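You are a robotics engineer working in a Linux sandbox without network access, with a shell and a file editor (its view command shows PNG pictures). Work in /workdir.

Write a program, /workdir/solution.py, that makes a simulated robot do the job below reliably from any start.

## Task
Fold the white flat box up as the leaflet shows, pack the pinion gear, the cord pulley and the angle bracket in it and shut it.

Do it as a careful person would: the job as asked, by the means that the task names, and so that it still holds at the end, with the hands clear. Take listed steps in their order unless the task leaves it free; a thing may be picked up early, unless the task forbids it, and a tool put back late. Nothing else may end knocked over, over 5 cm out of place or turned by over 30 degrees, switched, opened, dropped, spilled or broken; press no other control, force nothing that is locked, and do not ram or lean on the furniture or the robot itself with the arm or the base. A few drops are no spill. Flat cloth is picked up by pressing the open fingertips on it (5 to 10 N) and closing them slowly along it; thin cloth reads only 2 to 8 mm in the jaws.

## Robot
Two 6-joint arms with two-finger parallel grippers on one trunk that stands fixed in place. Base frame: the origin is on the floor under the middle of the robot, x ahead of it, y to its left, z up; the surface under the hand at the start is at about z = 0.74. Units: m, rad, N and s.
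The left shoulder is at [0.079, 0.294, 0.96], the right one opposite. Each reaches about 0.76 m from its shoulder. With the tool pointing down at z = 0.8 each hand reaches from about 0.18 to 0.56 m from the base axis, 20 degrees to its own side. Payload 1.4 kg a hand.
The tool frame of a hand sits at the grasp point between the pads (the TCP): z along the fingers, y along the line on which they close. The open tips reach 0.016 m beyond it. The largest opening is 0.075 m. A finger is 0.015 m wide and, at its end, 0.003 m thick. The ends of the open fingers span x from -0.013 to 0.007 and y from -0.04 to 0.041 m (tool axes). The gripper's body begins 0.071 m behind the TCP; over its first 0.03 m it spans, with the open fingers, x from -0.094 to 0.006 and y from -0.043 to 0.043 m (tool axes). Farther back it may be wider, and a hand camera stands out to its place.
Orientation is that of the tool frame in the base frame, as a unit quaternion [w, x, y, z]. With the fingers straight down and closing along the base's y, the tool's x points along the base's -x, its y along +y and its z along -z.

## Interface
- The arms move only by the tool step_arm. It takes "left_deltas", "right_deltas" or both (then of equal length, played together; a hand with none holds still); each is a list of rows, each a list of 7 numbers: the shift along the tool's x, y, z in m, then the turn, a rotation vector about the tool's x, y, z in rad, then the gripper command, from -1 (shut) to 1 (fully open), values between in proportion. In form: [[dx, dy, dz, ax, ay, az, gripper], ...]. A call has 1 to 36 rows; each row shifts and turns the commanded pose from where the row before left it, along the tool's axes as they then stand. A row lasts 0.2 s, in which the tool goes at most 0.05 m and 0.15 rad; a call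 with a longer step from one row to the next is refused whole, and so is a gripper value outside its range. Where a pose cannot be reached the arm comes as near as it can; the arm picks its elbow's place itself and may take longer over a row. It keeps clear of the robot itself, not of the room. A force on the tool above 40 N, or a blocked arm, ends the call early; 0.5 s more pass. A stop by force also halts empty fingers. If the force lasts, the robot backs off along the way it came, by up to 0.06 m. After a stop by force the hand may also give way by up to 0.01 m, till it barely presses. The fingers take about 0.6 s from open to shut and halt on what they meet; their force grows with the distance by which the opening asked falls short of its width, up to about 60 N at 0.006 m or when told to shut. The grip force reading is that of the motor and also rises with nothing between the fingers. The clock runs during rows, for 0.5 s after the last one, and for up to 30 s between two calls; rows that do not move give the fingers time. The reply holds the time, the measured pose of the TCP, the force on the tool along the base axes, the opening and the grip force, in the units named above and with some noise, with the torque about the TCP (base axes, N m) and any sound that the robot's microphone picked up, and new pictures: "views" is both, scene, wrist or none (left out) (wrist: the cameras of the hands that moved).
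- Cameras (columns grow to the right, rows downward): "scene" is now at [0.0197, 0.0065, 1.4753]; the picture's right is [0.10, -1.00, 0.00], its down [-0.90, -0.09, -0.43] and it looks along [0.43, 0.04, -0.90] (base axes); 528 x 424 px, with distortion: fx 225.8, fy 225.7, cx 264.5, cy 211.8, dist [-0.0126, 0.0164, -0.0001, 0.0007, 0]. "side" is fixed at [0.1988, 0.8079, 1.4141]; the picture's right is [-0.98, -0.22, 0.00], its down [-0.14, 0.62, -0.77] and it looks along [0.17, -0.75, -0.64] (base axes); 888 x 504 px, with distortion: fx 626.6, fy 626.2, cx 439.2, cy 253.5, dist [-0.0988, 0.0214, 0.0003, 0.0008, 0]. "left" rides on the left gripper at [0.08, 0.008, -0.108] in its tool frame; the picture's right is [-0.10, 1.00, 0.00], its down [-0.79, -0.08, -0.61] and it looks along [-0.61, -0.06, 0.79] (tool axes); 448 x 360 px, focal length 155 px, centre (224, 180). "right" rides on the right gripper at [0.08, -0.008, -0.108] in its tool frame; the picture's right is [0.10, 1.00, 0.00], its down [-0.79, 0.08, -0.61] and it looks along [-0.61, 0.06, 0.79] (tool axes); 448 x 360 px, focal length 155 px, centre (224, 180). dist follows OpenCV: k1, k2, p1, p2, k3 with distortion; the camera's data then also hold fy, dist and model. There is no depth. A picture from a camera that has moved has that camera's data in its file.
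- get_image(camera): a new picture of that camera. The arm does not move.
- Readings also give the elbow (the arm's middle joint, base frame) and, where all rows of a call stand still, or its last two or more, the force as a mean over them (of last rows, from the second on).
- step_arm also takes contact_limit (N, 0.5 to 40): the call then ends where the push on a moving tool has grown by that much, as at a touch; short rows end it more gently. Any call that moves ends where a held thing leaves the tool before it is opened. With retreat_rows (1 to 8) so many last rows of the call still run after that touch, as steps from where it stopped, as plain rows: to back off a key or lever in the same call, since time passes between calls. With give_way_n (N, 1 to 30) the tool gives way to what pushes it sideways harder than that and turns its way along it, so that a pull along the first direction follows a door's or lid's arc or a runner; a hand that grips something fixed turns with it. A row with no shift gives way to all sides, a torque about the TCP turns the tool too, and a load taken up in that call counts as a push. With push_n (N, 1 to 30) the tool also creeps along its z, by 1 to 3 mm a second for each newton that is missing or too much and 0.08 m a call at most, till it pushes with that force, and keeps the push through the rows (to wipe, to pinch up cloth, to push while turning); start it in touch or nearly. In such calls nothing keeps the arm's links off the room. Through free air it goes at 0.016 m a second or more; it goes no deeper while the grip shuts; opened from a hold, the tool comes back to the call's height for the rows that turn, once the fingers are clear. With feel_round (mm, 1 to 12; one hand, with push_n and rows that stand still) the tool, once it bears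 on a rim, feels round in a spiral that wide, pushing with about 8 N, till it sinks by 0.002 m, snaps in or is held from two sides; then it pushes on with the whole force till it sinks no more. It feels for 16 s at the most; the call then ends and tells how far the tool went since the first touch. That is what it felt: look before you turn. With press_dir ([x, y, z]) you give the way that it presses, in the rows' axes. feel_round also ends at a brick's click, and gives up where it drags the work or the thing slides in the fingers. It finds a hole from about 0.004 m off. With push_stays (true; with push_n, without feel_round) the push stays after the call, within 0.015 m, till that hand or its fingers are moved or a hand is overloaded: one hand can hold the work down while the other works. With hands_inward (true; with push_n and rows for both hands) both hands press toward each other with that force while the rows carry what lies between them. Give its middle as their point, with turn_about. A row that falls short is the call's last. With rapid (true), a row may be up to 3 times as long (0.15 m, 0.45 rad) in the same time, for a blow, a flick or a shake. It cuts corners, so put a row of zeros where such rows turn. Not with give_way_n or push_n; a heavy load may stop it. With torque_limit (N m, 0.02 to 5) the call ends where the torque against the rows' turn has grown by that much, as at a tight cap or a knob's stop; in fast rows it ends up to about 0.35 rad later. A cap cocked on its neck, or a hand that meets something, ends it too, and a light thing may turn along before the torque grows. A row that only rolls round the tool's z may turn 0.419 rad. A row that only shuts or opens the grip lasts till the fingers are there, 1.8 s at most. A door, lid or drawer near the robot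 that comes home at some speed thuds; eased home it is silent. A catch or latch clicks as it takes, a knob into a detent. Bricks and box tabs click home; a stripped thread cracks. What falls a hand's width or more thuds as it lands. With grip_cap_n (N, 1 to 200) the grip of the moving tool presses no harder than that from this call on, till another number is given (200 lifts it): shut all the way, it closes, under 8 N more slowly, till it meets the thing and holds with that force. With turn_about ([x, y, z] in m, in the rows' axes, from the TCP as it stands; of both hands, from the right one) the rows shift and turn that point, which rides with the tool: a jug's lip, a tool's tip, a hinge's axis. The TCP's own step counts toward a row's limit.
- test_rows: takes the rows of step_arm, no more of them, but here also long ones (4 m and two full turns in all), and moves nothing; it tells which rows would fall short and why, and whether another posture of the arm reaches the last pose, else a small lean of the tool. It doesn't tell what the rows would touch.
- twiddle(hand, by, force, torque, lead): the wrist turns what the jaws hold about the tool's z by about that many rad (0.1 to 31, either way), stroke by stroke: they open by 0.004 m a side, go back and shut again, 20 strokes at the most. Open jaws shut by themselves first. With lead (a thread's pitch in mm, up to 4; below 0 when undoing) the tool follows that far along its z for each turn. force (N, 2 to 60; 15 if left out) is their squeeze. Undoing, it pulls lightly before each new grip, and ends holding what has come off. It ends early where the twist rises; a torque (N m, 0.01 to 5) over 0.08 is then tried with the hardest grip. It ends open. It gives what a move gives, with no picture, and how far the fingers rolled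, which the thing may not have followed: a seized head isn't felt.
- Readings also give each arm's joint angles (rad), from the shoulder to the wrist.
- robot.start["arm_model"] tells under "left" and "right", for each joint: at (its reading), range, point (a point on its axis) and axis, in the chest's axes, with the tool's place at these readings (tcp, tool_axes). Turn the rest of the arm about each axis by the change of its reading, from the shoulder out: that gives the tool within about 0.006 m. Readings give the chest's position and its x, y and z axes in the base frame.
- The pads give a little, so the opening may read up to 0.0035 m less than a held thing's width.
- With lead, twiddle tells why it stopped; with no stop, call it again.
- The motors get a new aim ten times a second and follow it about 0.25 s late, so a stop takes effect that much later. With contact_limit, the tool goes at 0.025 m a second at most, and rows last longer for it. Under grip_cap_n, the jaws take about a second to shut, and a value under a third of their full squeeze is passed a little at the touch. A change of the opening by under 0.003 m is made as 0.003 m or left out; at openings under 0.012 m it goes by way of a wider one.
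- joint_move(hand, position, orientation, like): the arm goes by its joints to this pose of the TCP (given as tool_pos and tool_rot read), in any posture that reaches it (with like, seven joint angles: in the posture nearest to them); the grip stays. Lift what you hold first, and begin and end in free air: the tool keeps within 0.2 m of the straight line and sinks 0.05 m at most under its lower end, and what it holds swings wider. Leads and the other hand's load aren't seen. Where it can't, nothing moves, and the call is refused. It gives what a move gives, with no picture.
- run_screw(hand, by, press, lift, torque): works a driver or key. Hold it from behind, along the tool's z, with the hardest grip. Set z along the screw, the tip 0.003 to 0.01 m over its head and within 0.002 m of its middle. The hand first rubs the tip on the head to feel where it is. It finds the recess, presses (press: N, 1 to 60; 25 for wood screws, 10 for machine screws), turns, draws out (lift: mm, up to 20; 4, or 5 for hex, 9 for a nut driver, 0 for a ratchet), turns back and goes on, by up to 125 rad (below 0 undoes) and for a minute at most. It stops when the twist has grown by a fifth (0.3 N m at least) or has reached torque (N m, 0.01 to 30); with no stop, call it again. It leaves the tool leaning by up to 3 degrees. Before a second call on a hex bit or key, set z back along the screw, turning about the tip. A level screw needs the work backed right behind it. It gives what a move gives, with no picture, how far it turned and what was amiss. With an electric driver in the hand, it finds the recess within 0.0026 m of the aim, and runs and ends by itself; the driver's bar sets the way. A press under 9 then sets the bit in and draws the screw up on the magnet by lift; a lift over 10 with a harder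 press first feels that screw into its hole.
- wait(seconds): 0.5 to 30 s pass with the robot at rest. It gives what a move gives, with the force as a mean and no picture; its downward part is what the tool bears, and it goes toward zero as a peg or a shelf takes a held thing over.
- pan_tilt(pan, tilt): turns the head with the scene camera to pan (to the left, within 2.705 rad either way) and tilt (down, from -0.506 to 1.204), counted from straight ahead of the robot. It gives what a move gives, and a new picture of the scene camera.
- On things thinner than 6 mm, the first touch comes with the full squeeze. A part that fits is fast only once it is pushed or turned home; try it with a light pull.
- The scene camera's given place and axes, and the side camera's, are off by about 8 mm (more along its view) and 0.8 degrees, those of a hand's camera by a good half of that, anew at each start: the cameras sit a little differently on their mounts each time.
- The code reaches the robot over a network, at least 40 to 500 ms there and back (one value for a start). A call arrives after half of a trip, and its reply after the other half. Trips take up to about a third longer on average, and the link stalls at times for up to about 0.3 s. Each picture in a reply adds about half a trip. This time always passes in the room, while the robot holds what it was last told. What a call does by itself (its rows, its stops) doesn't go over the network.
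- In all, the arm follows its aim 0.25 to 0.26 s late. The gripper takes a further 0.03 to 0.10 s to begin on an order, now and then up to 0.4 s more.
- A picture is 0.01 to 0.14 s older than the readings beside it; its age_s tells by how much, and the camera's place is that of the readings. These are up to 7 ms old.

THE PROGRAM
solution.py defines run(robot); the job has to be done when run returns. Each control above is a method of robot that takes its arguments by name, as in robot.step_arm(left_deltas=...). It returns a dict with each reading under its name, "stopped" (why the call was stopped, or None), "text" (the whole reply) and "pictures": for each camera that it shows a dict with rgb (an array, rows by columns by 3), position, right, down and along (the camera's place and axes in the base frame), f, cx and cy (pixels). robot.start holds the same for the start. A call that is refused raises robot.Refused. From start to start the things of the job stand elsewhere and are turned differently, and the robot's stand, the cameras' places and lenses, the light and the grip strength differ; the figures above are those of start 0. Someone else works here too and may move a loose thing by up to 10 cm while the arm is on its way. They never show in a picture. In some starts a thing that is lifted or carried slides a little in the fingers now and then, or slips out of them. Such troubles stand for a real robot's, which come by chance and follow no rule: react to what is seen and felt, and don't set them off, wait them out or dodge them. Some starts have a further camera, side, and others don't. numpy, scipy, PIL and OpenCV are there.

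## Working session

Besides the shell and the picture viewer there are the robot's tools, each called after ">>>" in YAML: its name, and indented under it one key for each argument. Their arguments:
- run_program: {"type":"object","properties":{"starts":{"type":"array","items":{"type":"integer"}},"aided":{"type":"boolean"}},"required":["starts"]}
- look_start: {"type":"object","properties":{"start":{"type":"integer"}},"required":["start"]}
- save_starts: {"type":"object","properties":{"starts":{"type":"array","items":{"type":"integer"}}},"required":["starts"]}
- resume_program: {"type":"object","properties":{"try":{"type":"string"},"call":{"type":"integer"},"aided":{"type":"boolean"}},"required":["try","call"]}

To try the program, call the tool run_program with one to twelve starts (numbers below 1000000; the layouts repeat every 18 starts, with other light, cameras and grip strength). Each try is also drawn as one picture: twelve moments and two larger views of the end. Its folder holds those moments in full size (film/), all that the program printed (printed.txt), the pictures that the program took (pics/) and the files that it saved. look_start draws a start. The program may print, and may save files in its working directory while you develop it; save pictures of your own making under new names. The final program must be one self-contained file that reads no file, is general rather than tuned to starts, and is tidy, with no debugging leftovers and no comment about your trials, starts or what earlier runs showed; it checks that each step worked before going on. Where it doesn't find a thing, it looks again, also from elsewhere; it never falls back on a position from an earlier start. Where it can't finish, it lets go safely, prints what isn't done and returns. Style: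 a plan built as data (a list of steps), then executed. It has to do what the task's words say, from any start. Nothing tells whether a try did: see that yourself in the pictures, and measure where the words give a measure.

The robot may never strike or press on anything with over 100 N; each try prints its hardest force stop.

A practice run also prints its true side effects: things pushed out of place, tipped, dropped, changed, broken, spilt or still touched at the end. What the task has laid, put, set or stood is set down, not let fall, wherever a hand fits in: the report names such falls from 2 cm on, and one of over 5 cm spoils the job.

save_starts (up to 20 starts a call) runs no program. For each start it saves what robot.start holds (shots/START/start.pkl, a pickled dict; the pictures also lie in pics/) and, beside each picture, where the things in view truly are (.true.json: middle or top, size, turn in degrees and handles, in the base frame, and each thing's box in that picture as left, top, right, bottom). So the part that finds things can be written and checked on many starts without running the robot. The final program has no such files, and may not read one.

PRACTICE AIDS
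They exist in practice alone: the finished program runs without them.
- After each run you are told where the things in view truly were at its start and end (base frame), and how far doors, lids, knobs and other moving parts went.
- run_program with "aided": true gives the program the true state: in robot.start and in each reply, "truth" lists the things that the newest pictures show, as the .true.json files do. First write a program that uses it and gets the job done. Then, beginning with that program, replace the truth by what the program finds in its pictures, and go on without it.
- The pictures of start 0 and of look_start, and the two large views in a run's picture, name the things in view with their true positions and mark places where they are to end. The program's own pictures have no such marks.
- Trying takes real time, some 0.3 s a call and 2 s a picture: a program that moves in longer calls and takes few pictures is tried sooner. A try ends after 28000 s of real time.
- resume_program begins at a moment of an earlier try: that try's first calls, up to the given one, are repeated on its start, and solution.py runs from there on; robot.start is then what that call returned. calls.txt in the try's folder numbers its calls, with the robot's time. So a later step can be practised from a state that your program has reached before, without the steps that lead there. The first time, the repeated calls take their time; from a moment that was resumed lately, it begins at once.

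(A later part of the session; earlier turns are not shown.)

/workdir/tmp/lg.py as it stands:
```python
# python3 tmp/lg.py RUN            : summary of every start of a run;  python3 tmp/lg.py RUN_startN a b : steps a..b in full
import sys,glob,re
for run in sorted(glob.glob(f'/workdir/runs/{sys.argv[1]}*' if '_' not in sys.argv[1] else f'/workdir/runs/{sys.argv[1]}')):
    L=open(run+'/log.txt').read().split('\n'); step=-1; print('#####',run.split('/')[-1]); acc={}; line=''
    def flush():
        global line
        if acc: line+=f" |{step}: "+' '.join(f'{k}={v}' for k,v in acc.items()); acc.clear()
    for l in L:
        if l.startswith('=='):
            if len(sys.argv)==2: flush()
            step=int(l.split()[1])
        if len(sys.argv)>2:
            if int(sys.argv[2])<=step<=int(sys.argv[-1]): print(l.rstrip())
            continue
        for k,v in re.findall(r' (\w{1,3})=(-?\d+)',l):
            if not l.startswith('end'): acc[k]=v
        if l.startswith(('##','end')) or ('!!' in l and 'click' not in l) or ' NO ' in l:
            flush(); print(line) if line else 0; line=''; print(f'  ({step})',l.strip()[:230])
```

```bash
cd /workdir; for s in 22 34 29; do echo "#### $s"; python3 tmp/lg.py 074_start$s 23 23 | cut -c1-200; done
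```

```text
#### 22
##### 074_start22
== 23 shut the lid (call 284, 751 s)
286 clasp r[-3 -61 16]F[0 0 -1]w8.7 box[382 -26]-1 gear[331 -21 754] pulley[376 4 753] bracket[421 -33 754] bw=43
287   see s ok 61/63 d[3 0 0] e[-11 3 1]
288 lower_lid l[-1 120 59]F[-1 -1 0]w0.0 bw=47
289 swing l[0 50 72]F[0 -4 -2]w0.0 r[-4 -57 16]F[0 3 -1]w8.7 box[381 -24]-1 lbe=92 rbe=92 bw=91 l=22
290 lower_lid r[-3 -65 28]F[0 4 1]w20.5 box[382 -28]-1 wt=87 l=19
291 swing l[-1 29 54]F[0 -2 -4]w0.0 r[-3 -66 27]F[0 2 -1]w20.5 bracket[421 -35 754] l=64
292 lower_lid r[0 -84 59]w35.7 gear[331 -23 754] pulley[376 2 753]
293   see r ok 84/95 d[1 0 0] e[-10 5 1]
294 tuck_flap l[-2 29 50]F[0 -2 -1]w0.0 r[0 -47 50]F[0 6 -3]w35.3 gear[331 -21 754] lbe=89 rbe=89 bw=87 l=78 lf=101
295 tuck_flap l[-3 28 43]F[0 -4 -11]w0.0 r[0 -44 29]F[0 4 1]w35.7 pulley[376 4 753] bracket[421 -33 754] bw=85 l=90 lf=107
296 tuck_flap l[-3 27 42]F[0 -4 -18]w0.0 r[1 -43 26]F[0 2 1]w35.7 lf=111
297 tuck_flap l[-4 23 38]F[0 -1 -18]w0.0 r[-1 -86 64]w35.7 gear[329 -24 754] pulley[375 1 753] bracket[420 -37 754] ls=90 bw=88 l=95 lf=84
298 shut_lid l[-3 23 38]F[0 0 -19]w0.0
300 shut_lid l[1 44 90]w0.0 bw=86 l=96 lf=82
      part gear None [329 -24 -146]
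      part pulley None [375 1 79]
      part bracket None [420 -37 -1]
302   see s ok 62/62 d[0 1 0] e[-10 2 1]
302   see s ok 62/62 d[0 5 20] e[-10 2 0]
302   see s ok 61/61 d[0 -6 -20] e[-9 3 1]
## The box is folded, packed and shut.
end 801 s box[381 -29]-1 gear[329 -24 754] pulley[375 1 753] bracket[420 -37 754] lfe=90 ls=90 iw=92 wt=87 fw=89 lbe=89 rs=89 rbe=89 rfe=90 rlw=91 bw=86 l=96 llw=90 lf=82

#### 34
##### 074_start34
== 23 shut the lid (call 268, 586 s)
270 clasp r[-1 -62 17]F[-1 0 -2]w8.8 box[374 -33]-2 gear[323 -27 754] pulley[365 -4 753] bracket[394 -42 754] bw=43
271   see s ok 52/63 d[3 -2 -1] e[-2 9 1]
272 lower_lid l[0 117 63]F[-1 0 0]w0.0 bw=48
273 swing l[-1 51 72]F[-1 -4 -3]w0.0 r[-3 -53 17]F[0 3 -2]w8.8 box[374 -29]-2 t1 gear[323 -24 755] pulley[365 0 754] bracket[394 -38 755] lbe=91 bw=91 l=24 rbe=90
274 lower_lid r[-6 -62 28]F[1 4 1]w21.3 box[371 -34]-2 gear[320 -28 754] pulley[362 -5 753] bracket[391 -43 754] wt=87 l=20
275 swing l[-1 30 54]F[-1 -2 -4]w0.0 r[-6 -63 27]F[0 1 0]w21.2 l=66
276 lower_lid r[0 -83 60]w36.1
277   see r ok 97/118 d[-1 -1 0] e[0 11 2] rbe~85/2(90)
278 poise_lid l[1 29 52]F[0 0 0]w0.0 l=71
279   see r ok 98/121 d[0 0 0] e[0 11 1] rbe~85/3(90)
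280 poise_lid l[1 29 52]F[-1 1 1]w0.0
281   see r ok 107/122 d[-1 0 0] e[-1 11 1]
282 poise_lid l[1 29 53]F[-1 1 1]w0.0 l=69
283   see r ok 100/116 d[0 0 0] e[-1 12 1] fw~84/4(89)
284 poise_lid l[1 28 53]F[-1 0 -1]w0.0
## Could not shut the lid: the lid does not stay just over the front
285 withdraw r[3 -94 105]w75.0
286 withdraw l[-2 50 101]w75.0 box[361 -91]-4 gear[311 -80 754] pulley[354 -58 753] bracket[383 -97 754] bw=59 l=42 rbe=86
      part gear [315 -74 0] m0.67 [311 -80 -14]
289   see s ok 54/59 d[1 14 9] e[2 10 2] ls~94/2(89) lbe=86 l=38
289   see s ok 61/66 d[-1 3 -1] e[3 10 2] l~44/3(38) ls~94/2(89)
289   see s ok 50/56 d[4 18 14] e[1 10 2] l~29/3(38) ls~94/2(89)
290 clasp r[-1 -60 80]w30.0
291   see r ok 66/70 d[0 1 0] e[4 12 2]
292 clasp r[-2 -61 18]w30.0 bw=51
293 clasp r[-2 -61 18]F[0 0 -6]w8.8 iw=94
294 clasp r[-1 -66 19]F[0 1 -3]w8.8 box[369 -38]-2 gear[318 -28 754] pulley[361 -5 753] bracket[390 -43 754]
295   see s ok 37/45 d[2 -1 0] e[1 11 2] fw~85/1(90)
296 lower_lid l[-1 84 77]F[-1 0 -1]w0.0 bw=53
297 swing l[-3 61 69]F[0 -1 -1]w0.0 r[-2 -52 19]F[0 3 -3]w8.8 box[369 -31]-2 gear[319 -21 754] pulley[361 2 753] bracket[391 -36 754] lbe=88 bw=74 l=46 rbe=88
298 lower_lid r[-5 -52 34]F[0 0 1]w21.1 box[370 -23]-2 gear[319 -13 754] pulley[362 11 753] bracket[392 -27 754] bw=79 l=47
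299 swing l[-2 27 56]F[0 -2 -5]w0.0 r[-4 -58 28]F[0 0 0]w21.1 box[371 -31]-2 gear[320 -20 754] pulley[363 3 753] bracket[393 -35 754] lbe=90 bw=91 l=69 rbe=90 lf=49
300 lower_lid r[0 -84 59]w36.1
301   see r ok 95/105 d[-2 1 -1] e[-2 12 1] lf~54/4(49)
302 poise_lid l[0 21 56]F[0 1 1]w0.0
303   see r ok 94/103 d[0 0 0] e[-2 12 1] lf~54/4(49)
304 poise_lid l[0 22 58]F[0 1 1]w0.0
305   see r ok 91/98 d[0 0 0] e[-2 12 1] fw~83/3(89) lf~54/4(49)
306 poise_lid l[0 23 58]F[0 1 1]w0.0
307   see r ok 92/104 d[0 0 0] e[-2 11 1] fw~82/3(89) lf~54/4(49)
308 poise_lid l[0 23 57]F[0 1 0]w0.0
## Could not shut the lid: the lid does not stay just over the front
309 withdraw r[4 -95 104]w75.0 bw=89 lf=51
310 withdraw l[-2 43 104]w74.7 box[365 -85]-4 gear[315 -69 754] pulley[358 -48 753] bracket[387 -86 754] lbe=87 bw=62 l=44
      part gear [317 -62 0] m0.66 [315 -69 -14]
313   see s ok 53/59 d[2 14 9] e[2 11 2] fw~84/2(89) lf~57/4(51) l=38
313   see s ok 58/63 d[-1 -1 -1] e[3 12 2] fw~83/2(89) l~43/4(38)
313   see s ok 51/56 d[5 21 14] e[1 11 1] l~29/3(38) lf~58/4(51)
314 clasp r[-2 -59 80]w29.9 bw=51
315   see r ok 75/81 d[2 1 0] e[4 13 2] rs~95/2(89)
316 clasp r[-5 -60 17]w29.9 rbe=85
317 clasp r[-4 -61 16]F[0 0 -4]w8.7 box[365 -83]-4 gear[315 -67 754] pulley[359 -46 753] bracket[387 -84 754] wt=85 iw=96
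318 clasp r[-2 -65 17]F[0 0 -2]w8.7 box[369 -37]-2 gear[318 -23 754] pulley[361 0 753] bracket[392 -37 754]
319   see s ok 38/46 d[2 1 0] e[0 12 2] fw~85/1(90) rs~94/2(89)
320 lower_lid l[-1 85 75]F[-1 0 -1]w0.0
321 swing l[-4 62 69]F[0 -1 -1]w0.0 r[-2 -53 17]F[0 3 -2]w8.7 box[369 -30]-2 gear[319 -16 754] pulley[362 7 753] bracket[392 -30 754] bw=73 l=46 rbe=88
322 lower_lid r[-4 -54 34]F[0 -1 1]w20.8 box[370 -22]-2 gear[319 -8 754] pulley[362 15 753] bracket[393 -21 754] lbe=88 bw=79
323 swing l[-2 27 55]F[0 -2 -4]w0.0 r[-3 -59 29]F[0 0 0]w20.8 box[370 -31]-2 gear[320 -16 754] pulley[363 7 753] bracket[394 -30 754] lbe=90 bw=91 l=68 rbe=90
324 lower_lid r[0 -82 61]w35.7
325   see r ok 95/107 d[-1 1 -1] e[-2 12 1] fw~84/2(89)
326 poise_lid l[0 24 56]F[0 1 1]w0.0
327   see r ok 95/107 d[0 0 0] e[-2 12 1] fw~84/3(89)
328 poise_lid l[0 25 57]F[0 1 1]w0.0 l=67
329   see r ok 96/105 d[0 0 0] e[-2 11 1] fw~83/3(89)
330 poise_lid l[0 25 57]F[0 1 0]w0.0
331   see r ok 95/110 d[0 0 0] e[-2 11 1] fw~82/3(89)
332 poise_lid l[0 25 57]F[0 0 0]w0.0
## Could not shut the lid: the lid does not stay just over the front
## Not done: shut the lid.
333 withdraw r[3 -95 104]w74.7 bw=89 lf=54
334 withdraw l[0 45 106]w75.0 box[365 -76]-4 gear[315 -57 754] pulley[359 -36 753] bracket[389 -74 754] lbe=87 bw=64 l=44
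end 700 s box[365 -76]-4 gear[315 -57 754] pulley[359 -36 753] bracket[389 -74 754] ls=89 lfe=89 lbe=87 llw=91 fw=89 bw=64 wt=84 iw=95 l=38 rfe=89 rs=89 rbe=89 rlw=92 lf=54

#### 29
##### 074_start29
== 23 shut the lid (call 305, 684 s)
307 clasp r[0 -59 17]F[0 0 -2]w8.6 box[380 -32]-3 gear[329 -26 754] pulley[369 -3 753] bracket[419 -41 754] bw=42
308   see s ok 47/58 d[2 -2 -1] e[-8 11 2]
309 lower_lid l[-1 120 60]F[0 -1 0]w0.0 bw=48
310 swing l[0 53 71]F[0 -6 -2]w0.0 r[-2 -54 17]F[0 3 -3]w8.6 box[381 -29]-3 t1 gear[330 -24 755] pulley[369 0 755] bracket[420 -38 755] lbe=92 bw=91 l=21 rbe=92
311 lower_lid r[-5 -63 28]F[1 2 2]w20.5 box[377 -35]-3 gear[326 -27 754] pulley[365 -2 753] bracket[416 -42 754] wt=87 l=16
312 swing l[-3 33 55]F[0 -3 -5]w0.0 r[-4 -65 27]F[0 0 0]w20.5 l=63
313 lower_lid r[1 -82 60]w36.4 gear[326 -29 754] bracket[416 -44 754]
314   see r ok 58/66 d[0 -2 1] e[-5 12 3] lbe~87/3(93) rbe~86/3(93)
315 tuck_flap l[-2 37 48]F[0 -4 -5]w0.0 r[1 -51 55]F[0 7 -6]w35.6 lbe=89 bw=84 l=83 rbe=89 lf=70
316 tuck_flap l[-3 36 47]F[0 -7 -17]w0.0 r[0 -50 55]F[2 14 -12]w36.0
## Could not shut the lid: the flap does not go in
317 withdraw r[0 -68 67]w74.9 lbe=90 bw=91 l=84 rbe=90 rlw=90 lf=39
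318 withdraw l[-2 50 90]w74.9 gear[326 -27 754] lbe=89 bw=81 l=75 rbe=89 lf=47
      part gear [321 -19 0] m0.63 [326 -27 -9]
321   see s ok 53/66 d[2 15 13] e[-7 10 1] lf~59/5(49) lbe=86 bw=51 l=47 lf=49
321   see s ok 50/64 d[-1 -1 -1] e[-6 10 2] lf~58/5(49)
321   see s ok 52/65 d[9 19 16] e[-8 9 -1] bw~59/3(51) l~33/3(47) lf~64/5(49)
322 clasp r[1 -58 81]w29.9
323   see r ok 61/64 d[1 2 1] e[-6 12 2] lf~56/3(49)
324 clasp r[-1 -60 19]w29.9 rbe=87
325 clasp r[-1 -60 18]F[0 0 -6]w8.6
326 clasp r[-1 -62 19]F[0 0 -3]w8.6
327   see s ok 28/46 d[1 -1 0] e[-7 12 3]
328 lower_lid l[1 77 80]F[2 -4 1]w0.0 bw=53
329 swing l[-2 64 73]F[1 -3 0]w0.0 r[0 -55 18]F[0 2 -2]w8.6 box[378 -32]-3 gear[326 -24 754] pulley[366 1 753] bracket[417 -40 754] iw=94 bw=65 l=52
330 lower_lid r[-5 -57 31]F[1 -1 1]w20.9 box[377 -25]-4 gear[326 -15 754] pulley[366 9 753] bracket[416 -32 754] lbe=87 bw=69 l=54
331 swing l[-3 28 56]F[0 -3 -5]w0.0 r[-4 -60 28]F[0 -2 1]w20.9 box[377 -30]-4 gear[326 -20 754] pulley[366 4 753] bracket[416 -37 754] lbe=90 bw=90 l=70 rbe=90
332 lower_lid r[0 -82 60]w36.0
333   see r ok 53/67 d[0 1 -1] e[-7 12 2] lf~54/4(48)
334 poise_lid l[-2 27 55]F[0 0 0]w0.0 bw=87 l=76
335   see r ok 58/71 d[0 2 0] e[-7 13 2] lf~54/4(48)
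336 poise_lid l[-2 28 57]F[0 0 -1]w0.0 bw=84
337   see r ok 57/73 d[0 2 0] e[-7 16 2] bw~92/2(84) l~68/2(76) lf~54/4(48)
338 poise_lid l[-2 27 57]F[0 0 -1]w0.0
339   see r ok 56/67 d[-1 1 0] e[-8 17 2] bw~91/2(83) l~67/2(76) lf~54/4(48)
340 poise_lid l[-1 26 57]F[0 0 0]w0.0 bw=83
## Could not shut the lid: the lid does not stay just over the front
341 withdraw r[3 -98 104]w74.9
342 withdraw l[-1 47 104]w74.5 box[375 -60]-6 gear[324 -46 754] pulley[366 -22 753] bracket[414 -66 754] lbe=87 bw=62 l=54
      part gear [320 -37 0] m0.62 [324 -46 -11]
345   see s ok 50/69 d[1 2 4] e[-5 9 3] lf~57/5(49) bw=52 l=48
345   see s ok 51/67 d[8 18 17] e[-6 9 1] lf~60/5(49)
346 clasp r[0 -58 81]w30.2
347   see r ok 74/91 d[1 3 2] e[-5 11 3] lf~59/5(49) rfe~83/1(89)
348 clasp r[-1 -61 18]w30.2 rbe=87
349 clasp r[-2 -60 18]F[0 0 -6]w8.6 box[375 -62]-6 gear[324 -48 754] pulley[366 -24 753] bracket[414 -68 754]
350 clasp r[-1 -62 18]F[0 0 -2]w8.6 box[376 -36]-3 gear[325 -25 754] pulley[365 1 753] bracket[416 -41 754]
351   see s ok 30/46 d[1 -1 0] e[-6 12 3] rfe~83/1(90)
352 lower_lid l[1 75 77]F[0 -2 0]w0.0
353 swing l[-3 66 72]F[1 -3 -1]w0.0 r[0 -55 18]F[0 2 -2]w8.6 box[378 -32]-3 gear[326 -21 754] pulley[366 5 753] bracket[417 -37 754] bw=63 l=52
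354 lower_lid r[-4 -57 32]F[1 -1 1]w19.8 box[377 -26]-3 gear[326 -13 754] pulley[366 12 753] bracket[416 -30 754] wt=85 bw=67 l=54
355 swing l[-4 29 56]F[0 -2 -5]w0.0 r[-5 -59 28]F[0 -2 1]w19.8 box[377 -30]-3 gear[326 -17 754] pulley[367 8 753] bracket[416 -33 754] lbe=90 bw=91 l=70 rbe=90
356 lower_lid r[0 -81 60]w36.4 l=71
357   see r ok 58/66 d[1 1 -1] e[-6 12 2] lf~54/4(49) rfe~83/2(89)
358 poise_lid l[-3 28 56]F[0 0 0]w0.0 bw=86 l=75
359   see r ok 55/64 d[0 3 0] e[-6 15 1] bw~91/2(86) lf~54/4(49) rfe~83/3(89)
360 poise_lid l[-3 27 57]F[0 0 -1]w0.0 bw=84
361   see r ok 55/67 d[0 2 0] e[-6 17 1] bw~91/2(84) l~67/2(75) lf~54/4(49) rfe~83/4(89)
362 poise_lid l[-3 26 58]F[0 0 -1]w0.0
363   see r ok 52/63 d[0 1 0] e[-6 18 1] bw~91/2(82) l~66/2(75) lf~54/4(49) rfe~83/4(89)
364 poise_lid l[-3 25 58]F[1 0 -1]w0.0
## Could not shut the lid: the lid does not stay just over the front
## Not done: shut the lid.
365 withdraw r[1 -99 105]w74.9 bw=82
366 withdraw l[0 46 105]w74.9 box[375 -65]-5 gear[324 -47 754] pulley[366 -23 753] bracket[414 -67 754] lbe=86 bw=60 l=53
end 805 s box[375 -65]-5 gear[324 -47 754] pulley[366 -23 753] bracket[414 -67 754] lfe=89 ls=89 lbe=86 fw=89 wt=85 iw=94 bw=52 llw=90 rfe=89 rs=89 l=48 rbe=89 rlw=90 lf=50
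```

```bash
cd /workdir; for s in 24 25 32; do echo "#### $s"; python3 tmp/lg.py 074_start$s 23 23 | cut -c1-200; done
```

```text
#### 24
##### 074_start24
== 23 shut the lid (call 280, 628 s)
282 clasp r[0 -62 17]F[-1 0 -2]w8.8 box[365 -20]0 gear[314 -19 754] pulley[355 8 753] bracket[400 -27 754] bw=44
283   see s ok 78/78 d[3 -1 0] e[8 -3 0]
284 lower_lid l[-3 118 62]F[0 -1 0]w0.0 bw=49
285 swing l[-2 52 71]F[-1 -5 -3]w0.0 r[-3 -55 17]F[0 3 -2]w8.8 box[365 -17]0 t1 gear[314 -16 755] pulley[355 11 754] bracket[400 -24 755] lbe=91 bw=91 l=20 rbe=91
286 lower_lid r[-4 -64 21]F[0 2 4]w18.7 box[364 -20]0 t21 gear[312 -23 782] pulley[354 2 790] bracket[399 -31 779] lbe=89 l=8
287 swing l[-4 51 47]F[-1 -5 -5]w0.0 r[-4 -72 16]F[0 3 1]w19.5 box[364 -29]0 t16 gear[311 -64 761] pulley[351 -65 760] bracket[399 -70 760]
288 lower_lid l[-5 63 27]F[0 -4 -4]w0.0 r[-4 -63 18]F[0 5 0]w20.8 box[364 -28]0 t7 gear[311 -63 757] pulley[351 -64 756] bracket[399 -69 757] bw=89
289 lower_lid r[1 -83 59]w36.5 box[359 -105]-7 gear[302 -131 754] pulley[342 -138 753] bracket[388 -148 754] lbe=87 bw=61 rbe=87
290   see r NO 22/94 d[0 0 0] e[14 75 7] bw~90/2(61) l~131/4(8)
291   see s NO 13/49 d[0 0 0] e[14 75 7] bw~90/3(61) l~131/4(8)
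## Could not shut the lid: the box is not as it should be
292 withdraw r[0 -94 102]w74.5
293 withdraw l[2 49 89]w74.5 box[359 -112]-8 t10 gear[301 -139 759] pulley[341 -145 758] bracket[388 -157 758]
      part gear [311 -140 0] m0.58 [302 -136 -68]
296   see s ok 95/96 d[2 8 2] e[8 -3 0] lf~40/2(54) box[359 -110]-8 gear[302 -136 754] pulley[342 -143 753] bracket[388 -154 754]
296   see s ok 87/88 d[3 -7 7] e[9 -2 0] l~13/3(7) lf~61/4(54)
296   see s ok 95/96 d[18 -3 22] e[8 -3 0] lf~40/2(54)
297 clasp r[1 -59 79]w30.2 bw=48 rbe=85
298   see r ok 111/112 d[0 0 0] e[8 -2 0]
299 clasp r[-2 -60 23]F[0 0 -6]w30.0
300 clasp r[-1 -60 23]F[0 0 -9]w8.8 pulley[344 -140 753] bracket[388 -150 754] iw=93
301 clasp r[0 -66 23]F[0 1 -5]w8.8 box[362 -25]1 gear[309 -59 754] pulley[352 -56 753] bracket[396 -60 754] wt=87
302   see s ok 73/76 d[1 0 1] e[9 -2 0]
303 lower_lid l[-1 112 68]F[1 -2 0]w0.0 bw=51
304 swing l[-2 48 71]F[-1 -3 -2]w0.0 r[-2 -55 23]F[0 4 -5]w8.8 box[363 -21]1 gear[310 -55 754] pulley[352 -52 753] bracket[397 -57 754] lbe=91 bw=91 l=25 rbe=91
305 lower_lid r[-2 -60 26]F[1 4 1]w19.2
306 swing l[-2 29 53]F[0 -2 -4]w0.0 r[-3 -60 25]F[0 1 0]w19.0 l=68
307 lower_lid r[0 -83 60]w36.0 box[363 -23]1 pulley[353 -54 753]
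308   see r ok 88/103 d[3 0 0] e[11 0 -1]
309 poise_lid l[-4 28 55]F[1 0 0]w0.0 l=65
310   see r ok 88/107 d[0 0 0] e[10 -1 -1]
311 tuck_flap l[-6 27 55]F[1 -3 -1]w0.0 r[-1 -45 49]F[0 5 -1]w35.7 gear[310 -57 754] lf=112
312 tuck_flap l[-6 23 48]F[1 -4 -10]w0.0 r[0 -42 24]F[0 2 3]w35.7 l=77 lf=117
313 tuck_flap l[-6 23 47]F[0 -5 -18]w0.0 r[0 -43 24]F[0 2 2]w35.7 l=79
314 tuck_flap l[-5 22 45]F[0 -3 -20]w0.0 r[0 -85 65]w36.0 pulley[353 -56 753] bracket[398 -59 754] l=82 lf=114
315 shut_lid l[-4 22 46]F[0 -3 -21]w0.0
317 shut_lid l[-2 41 93]w0.0 box[363 -48]-1 gear[308 -80 754] pulley[351 -80 753] bracket[396 -85 754] lbe=86 bw=57 l=51 lf=66
      part gear [317 -83 0] m0.57 [308 -80 -62]
319   see s ok 64/82 d[5 20 13] e[9 -4 -1] l~40/3(48) lf~59/6(66) bw=52 l=48
319   see s ok 76/76 d[1 4 3] e[8 -4 0] lf~61/5(66)
## Could not shut the lid: the lid does not stay shut
320 withdraw r[-66 -241 189]w52.0
321 withdraw l[-79 342 191]w16.0
      part gear [317 -83 0] m0.58 [308 -80 -62]
322   see s ok 63/82 d[4 16 10] e[9 -4 -1] l~40/3(48) lf~59/6(66)
322   see s ok 76/76 d[0 0 0] e[8 -4 0] lf~61/5(66)
323 clasp r[0 -58 78]w30.2
324   see r ok 103/104 d[1 1 0] e[9 -2 -1]
   !! 325 ['stopped in row 4 (right hand): the force on the tool passed its limit at 40 N (the readings are from after the stop); the commanded pose is now the me']
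## Could not shut the lid: an arm was stopped in row 4 (right hand): the force on the tool passed its limit at 40 N (the readings are from after the stop); the commanded pose is now the measured one
## Not done: shut the lid.
328 withdraw r[-1 -58 67]w75.0 pulley[351 -78 753] rbe=86
329 withdraw l[-80 340 191]w32.0
end 725 s box[363 -48]-1 gear[308 -80 754] pulley[351 -78 753] bracket[396 -85 754] ls=89 lfe=89 lbe=86 fw=89 wt=86 iw=93 bw=52 llw=91 l=48 rs=89 rfe=89 rbe=86 rlw=92 lf=66

#### 25
##### 074_start25
== 23 shut the lid (call 285, 614 s)
287 clasp r[-2 -60 17]F[0 0 -2]w8.8 box[371 -31]-2 gear[318 -29 754] pulley[357 -1 753] bracket[392 -39 754]
288   see s ok 52/64 d[2 -1 -1] e[-1 9 1]
289 lower_lid l[-3 119 61]F[0 -1 0]w0.0 bw=49
290 swing l[-1 52 71]F[0 -6 -2]w0.0 r[-2 -56 17]F[0 3 -2]w8.8 lbe=91 rbe=90 bw=91 l=21
291 lower_lid r[-4 -66 20]F[1 3 3]w19.5 box[369 -33]-2 t10 gear[317 -31 765] pulley[356 -3 770] bracket[391 -42 764] wt=87 l=12
292 swing l[-3 56 44]F[-1 -6 -3]w0.0 r[-3 -70 21]F[0 3 0]w20.0 box[370 -40]-2 gear[318 -36 754] pulley[357 -8 753] bracket[391 -47 754] lbe=94 rbe=94
293 lower_lid l[-6 65 29]F[0 -5 -5]w0.0 r[-3 -63 23]F[0 4 0]w18.7 box[370 -38]-2 lbe=93 rbe=93
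294 lower_lid r[-1 -83 59]w35.7 box[363 -98]-7 gear[310 -89 754] pulley[352 -66 753] bracket[385 -106 754] lbe=87 rbe=87 bw=66 l=9
295   see r NO 5/75 d[0 0 0] e[7 71 6] bw~90/2(66) l~139/4(9)
296   see s NO 4/39 d[0 0 0] e[7 71 6] bw~90/3(66) l~139/4(9)
## Could not shut the lid: the box is not as it should be
297 withdraw r[0 -94 103]w74.7
298 withdraw l[-2 51 91]w75.0 box[358 -146]-7 gear[306 -138 754] pulley[348 -114 753] bracket[380 -156 754] bw=60
      part gear [311 -132 0] m0.70 [306 -138 174]
301   see s ok 53/67 d[4 10 5] e[4 9 1] lbe=85 bw=48
301   see s ok 54/68 d[5 2 5] e[4 9 1]
301   see s ok 53/67 d[19 6 24] e[3 9 0]
301   see s ok 52/67 d[-11 21 -15] e[5 9 1]
302 clasp r[0 -60 80]w30.2 rbe=85 l=7
303   see r ok 88/91 d[1 2 0] e[5 11 1]
304 clasp r[-2 -61 17]w30.2
305 clasp r[-3 -62 16]F[0 0 -5]w8.8 box[358 -149]-8 gear[306 -140 754] pulley[348 -117 753] bracket[380 -158 754]
306 clasp r[-4 -66 16]F[0 0 -1]w8.8 box[367 -37]-1 gear[314 -34 754] pulley[353 -6 753] bracket[390 -43 754]
307   see s ok 40/53 d[1 -1 0] e[0 10 1]
308 lower_lid l[-3 110 73]F[0 -2 -1]w0.0 bw=55
309 swing l[-2 51 75]F[0 -6 -3]w0.0 r[0 -50 16]F[0 3 -2]w8.8 box[370 -28]-2 gear[317 -25 754] pulley[356 2 753] bracket[393 -35 754] lbe=90 rbe=90 bw=91 l=30
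310 lower_lid r[-1 -57 28]F[0 2 2]w19.0 box[370 -31]-1 gear[317 -28 754] bracket[393 -38 754] l=27
311 swing l[-2 31 54]F[-1 -2 -4]w0.0 r[-2 -59 25]F[0 0 0]w18.7 pulley[356 0 753] l=69
312 lower_lid r[0 -83 60]w35.7 box[370 -33]-1
313   see r ok 59/72 d[4 1 -1] e[1 12 1]
314 poise_lid l[-4 28 55]F[0 0 0]w0.0
315   see r ok 64/75 d[0 0 0] e[1 12 1]
316 poise_lid l[-4 28 56]F[0 1 0]w0.0 l=66
317   see r ok 77/103 d[0 -1 -2] e[1 10 -1]
318 tuck_flap l[-6 28 57]F[1 -3 -3]w0.0 r[-3 -45 50]F[0 4 -1]w35.5 bracket[394 -40 754] l=64 lf=110
319 tuck_flap l[-5 24 48]F[1 -4 -8]w0.0 r[-3 -42 24]F[0 2 2]w35.5 l=78 lf=114
320 tuck_flap l[-5 23 45]F[0 -5 -16]w0.0 r[-3 -44 23]F[0 1 2]w35.5 l=82 lf=116
321 tuck_flap l[-4 21 38]F[0 -2 -16]w0.0 r[-1 -86 64]w35.7 box[370 -37]-3 gear[317 -33 754] pulley[357 -4 753] bracket[393 -44 754] ls=90 lbe=93 rbe=93 bw=88 l=95 lf=84
322 shut_lid l[-4 20 39]F[0 -1 -17]w0.0
324 shut_lid l[0 44 95]w0.0 lbe=89 rbe=89 bw=86 lf=83
      part gear None [317 -33 178]
      part pulley None [357 -4 -31]
      part bracket None [393 -44 178]
326   see s ok 47/54 d[-6 0 0] e[-1 10 2]
326   see s ok 47/53 d[-6 4 20] e[-1 10 1]
326   see s ok 48/54 d[-2 0 -19] e[-1 11 2]
## The box is folded, packed and shut.
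end 693 s box[370 -37]-3 gear[317 -33 754] pulley[357 -4 753] bracket[393 -44 754] rfe=90 rs=89 iw=93 wt=86 fw=89 ls=90 lbe=89 lfe=90 rbe=89 llw=91 bw=86 l=96 rlw=91 lf=83

#### 32
##### 074_start32
== 23 shut the lid (call 291, 621 s)
293 clasp r[0 -60 18]F[-1 0 -3]w8.7 box[377 -19]0 gear[327 -18 754] pulley[367 13 753] bracket[416 -27 754]
294   see s ok 54/71 d[1 0 0] e[-6 -2 0]
295 lower_lid l[-3 121 59]F[-1 -1 0]w0.0 bw=47
296 swing l[-1 51 71]F[0 -5 -2]w0.0 r[0 -57 18]F[0 4 -3]w8.7 gear[327 -16 754] bracket[416 -25 754] rbe=90 bw=91 l=21 lbe=90
297 lower_lid r[-2 -64 28]F[0 3 1]w19.1 bracket[415 -27 754] wt=86 l=18
298 swing l[-1 29 55]F[-1 -2 -4]w0.0 r[-4 -65 25]F[0 0 0]w19.1 gear[326 -18 754] l=65
299 lower_lid r[2 -81 61]w36.1 box[376 -21]0
300   see r NO 57/106 d[0 0 0] e[-5 -1 0] lbe~84/3(90) rbe~84/2(90)
301   see s NO 19/35 d[0 0 0] e[-5 -1 0] lbe~84/3(90) rbe~84/3(90)
## Could not shut the lid: the box is not as it should be
302 withdraw r[1 -92 103]w75.0
303 withdraw l[-1 39 102]w75.0 box[376 -45]-1 gear[326 -40 754] pulley[366 -8 753] bracket[414 -49 754] bw=88 l=52
      part gear [322 -43 0] m0.71 [326 -41 -2]
306   see s ok 57/67 d[0 3 0] e[-6 -3 1] rbe=88 bw=76 l=35 lbe=85
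306   see s ok 57/67 d[3 14 15] e[-7 -3 0] l~30/3(35)
306   see s ok 57/67 d[-5 22 -5] e[-6 -4 1]
307 clasp r[1 -58 80]w29.9 rbe=85 bw=51
308   see r ok 81/83 d[1 0 0] e[-6 -3 1]
309 clasp r[0 -59 18]w29.9
310 clasp r[-2 -60 16]F[0 0 -5]w8.7 box[376 -47]-1 gear[326 -42 754] pulley[366 -11 753] bracket[414 -51 754] iw=95
311 clasp r[-1 -62 17]F[0 0 -2]w8.7 box[377 -21]0 gear[327 -16 754] pulley[368 15 753] bracket[416 -25 754]
312   see s ok 38/54 d[1 0 0] e[-7 -2 0]
313 lower_lid l[0 86 79]F[0 -1 -1]w0.0 bw=54
314 swing l[-3 54 71]F[0 -1 -2]w0.0 r[0 -52 17]F[0 3 -2]w8.7 box[379 -14]0 gear[328 -10 754] pulley[369 22 753] bracket[417 -18 754] rbe=88 bw=79 l=46 lbe=88
315 lower_lid r[-4 -54 35]F[1 0 1]w18.6 box[378 -6]0 gear[328 0 754] pulley[368 32 753] bracket[417 -7 754] bw=85 lf=42
316 swing l[-3 27 55]F[0 -2 -4]w0.0 r[-3 -60 28]F[0 -1 0]w18.6 box[379 -14]0 gear[329 -8 754] pulley[369 24 753] bracket[418 -16 754] rbe=90 bw=91 l=70 lbe=90
317 lower_lid r[1 -81 61]w36.6
318   see r ok 62/105 d[3 3 -1] e[-6 -1 -1] lf~54/4(42) rbe~84/2(90)
319 poise_lid l[-4 23 57]F[0 1 2]w0.0 l=68
320   see r ok 71/109 d[-1 0 0] e[-7 -1 -1] lf~54/4(42) rbe~84/3(90)
321 poise_lid l[-3 24 57]F[1 1 0]w0.0
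322   see r ok 69/106 d[0 1 0] e[-7 -1 -1] lf~54/4(42) rbe~84/4(90)
323 poise_lid l[-3 23 58]F[1 0 0]w0.0
324   see r ok 69/108 d[0 0 0] e[-7 0 -1] lf~54/4(42) rbe~84/4(90)
325 poise_lid l[-3 24 59]F[0 1 0]w0.0 l=64
## Could not shut the lid: the lid does not stay just over the front
326 withdraw r[-1 -97 103]w74.5 lf=44
327 withdraw l[-1 43 106]w75.0 box[379 -72]-1 gear[328 -60 754] pulley[369 -29 753] bracket[417 -70 754] bw=60 l=44 lbe=86
      part gear [324 -63 0] m0.74 [328 -60 -2]
330   see s ok 55/69 d[5 13 9] e[-6 -3 -1] lf~56/5(44) l=39
330   see s ok 59/75 d[-2 4 -6] e[-5 0 0] l~47/3(39) lf~61/5(44)
330   see s ok 54/69 d[7 20 19] e[-8 -3 -1] l~31/3(39) lf~56/4(44)
330   see s ok 51/70 d[5 19 19] e[-10 -4 -1] l~21/4(39) lf~58/3(44)
331 clasp r[-1 -58 80]w29.7
332   see r ok 67/71 d[-2 0 0] e[-7 0 -1] l~47/3(39) lf~61/4(44)
333 clasp r[-3 -60 18]w29.7 rbe=85 bw=51
334 clasp r[-2 -60 17]F[0 0 -6]w8.7 iw=96
335 clasp r[-2 -65 17]F[0 1 -3]w8.7 box[377 -24]0 gear[326 -15 754] pulley[366 18 753] bracket[416 -22 754]
336   see s ok 33/48 d[2 1 0] e[-7 0 0] iw~91/4(96) l~45/3(39)
337 lower_lid l[-1 84 76]F[0 -2 -1]w0.0
338 swing l[-3 65 69]F[0 -2 -2]w0.0 r[-1 -52 18]F[0 2 -3]w8.7 box[379 -16]0 gear[328 -6 754] pulley[368 27 753] bracket[417 -13 754] rbe=88 bw=73 l=44
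339 lower_lid r[-4 -55 32]F[0 -1 1]w20.0 box[379 -8]0 gear[328 2 754] pulley[368 35 753] bracket[418 -4 754] wt=84 bw=78 l=47 lbe=88
340 swing l[-3 27 56]F[0 -2 -5]w0.0 r[-4 -59 30]F[0 -1 -1]w20.0 box[379 -16]0 gear[329 -5 754] pulley[369 27 753] bracket[418 -12 754] rbe=90 bw=91 l=69 lbe=90
341 lower_lid r[1 -81 61]w35.9
342   see r ok 59/102 d[3 2 -1] e[-6 -1 -1] lf~54/4(44) rbe~85/3(90)
343 poise_lid l[-3 23 57]F[0 1 3]w0.0
344   see r ok 62/105 d[0 0 0] e[-7 -1 -1] lf~54/4(44) rbe~85/3(90)
345 poise_lid l[-4 24 59]F[0 1 1]w0.0 bw=89 l=67
346   see r ok 56/97 d[1 0 0] e[-6 -1 -1] lf~54/4(44)
347 tuck_flap l[-6 25 60]F[1 -3 -2]w0.0 r[0 -45 49]F[0 5 -1]w35.7 bw=87 lf=104
348 tuck_flap l[-6 19 51]F[1 -4 -8]w0.0 r[1 -43 25]F[0 2 3]w35.7 bw=90 l=76 lf=111
349 tuck_flap l[-6 17 47]F[0 -5 -17]w0.0 r[0 -43 23]F[0 1 3]w35.4 l=80 lf=115
350 tuck_flap l[-6 15 38]F[0 -1 -14]w0.0 r[0 -85 66]w35.9 box[379 -19]-1 gear[329 -8 754] pulley[369 23 753] bracket[418 -16 754] rbe=92 bw=88 l=95 ls=90 lbe=92 lf=84
351 shut_lid l[-5 15 38]F[0 -1 -18]w0.0
353 shut_lid l[0 39 93]w0.0 rbe=89 bw=86 lbe=90 lf=82
      part gear None [329 -9 -2]
      part pulley None [369 23 -33]
      part bracket None [418 -16 -2]
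355   see s ok 50/60 d[1 1 0] e[-5 0 1]
355   see s ok 50/60 d[1 -2 -20] e[-5 0 1]
355   see s ok 51/61 d[0 5 20] e[-5 -1 0]
## The box is folded, packed and shut.
end 739 s box[379 -19]-1 gear[329 -9 754] pulley[369 23 753] bracket[418 -16 754] rfe=90 rs=89 rbe=89 fw=89 wt=84 iw=95 bw=86 rlw=92 l=96 lfe=90 ls=90 lbe=90 llw=91 lf=82
```

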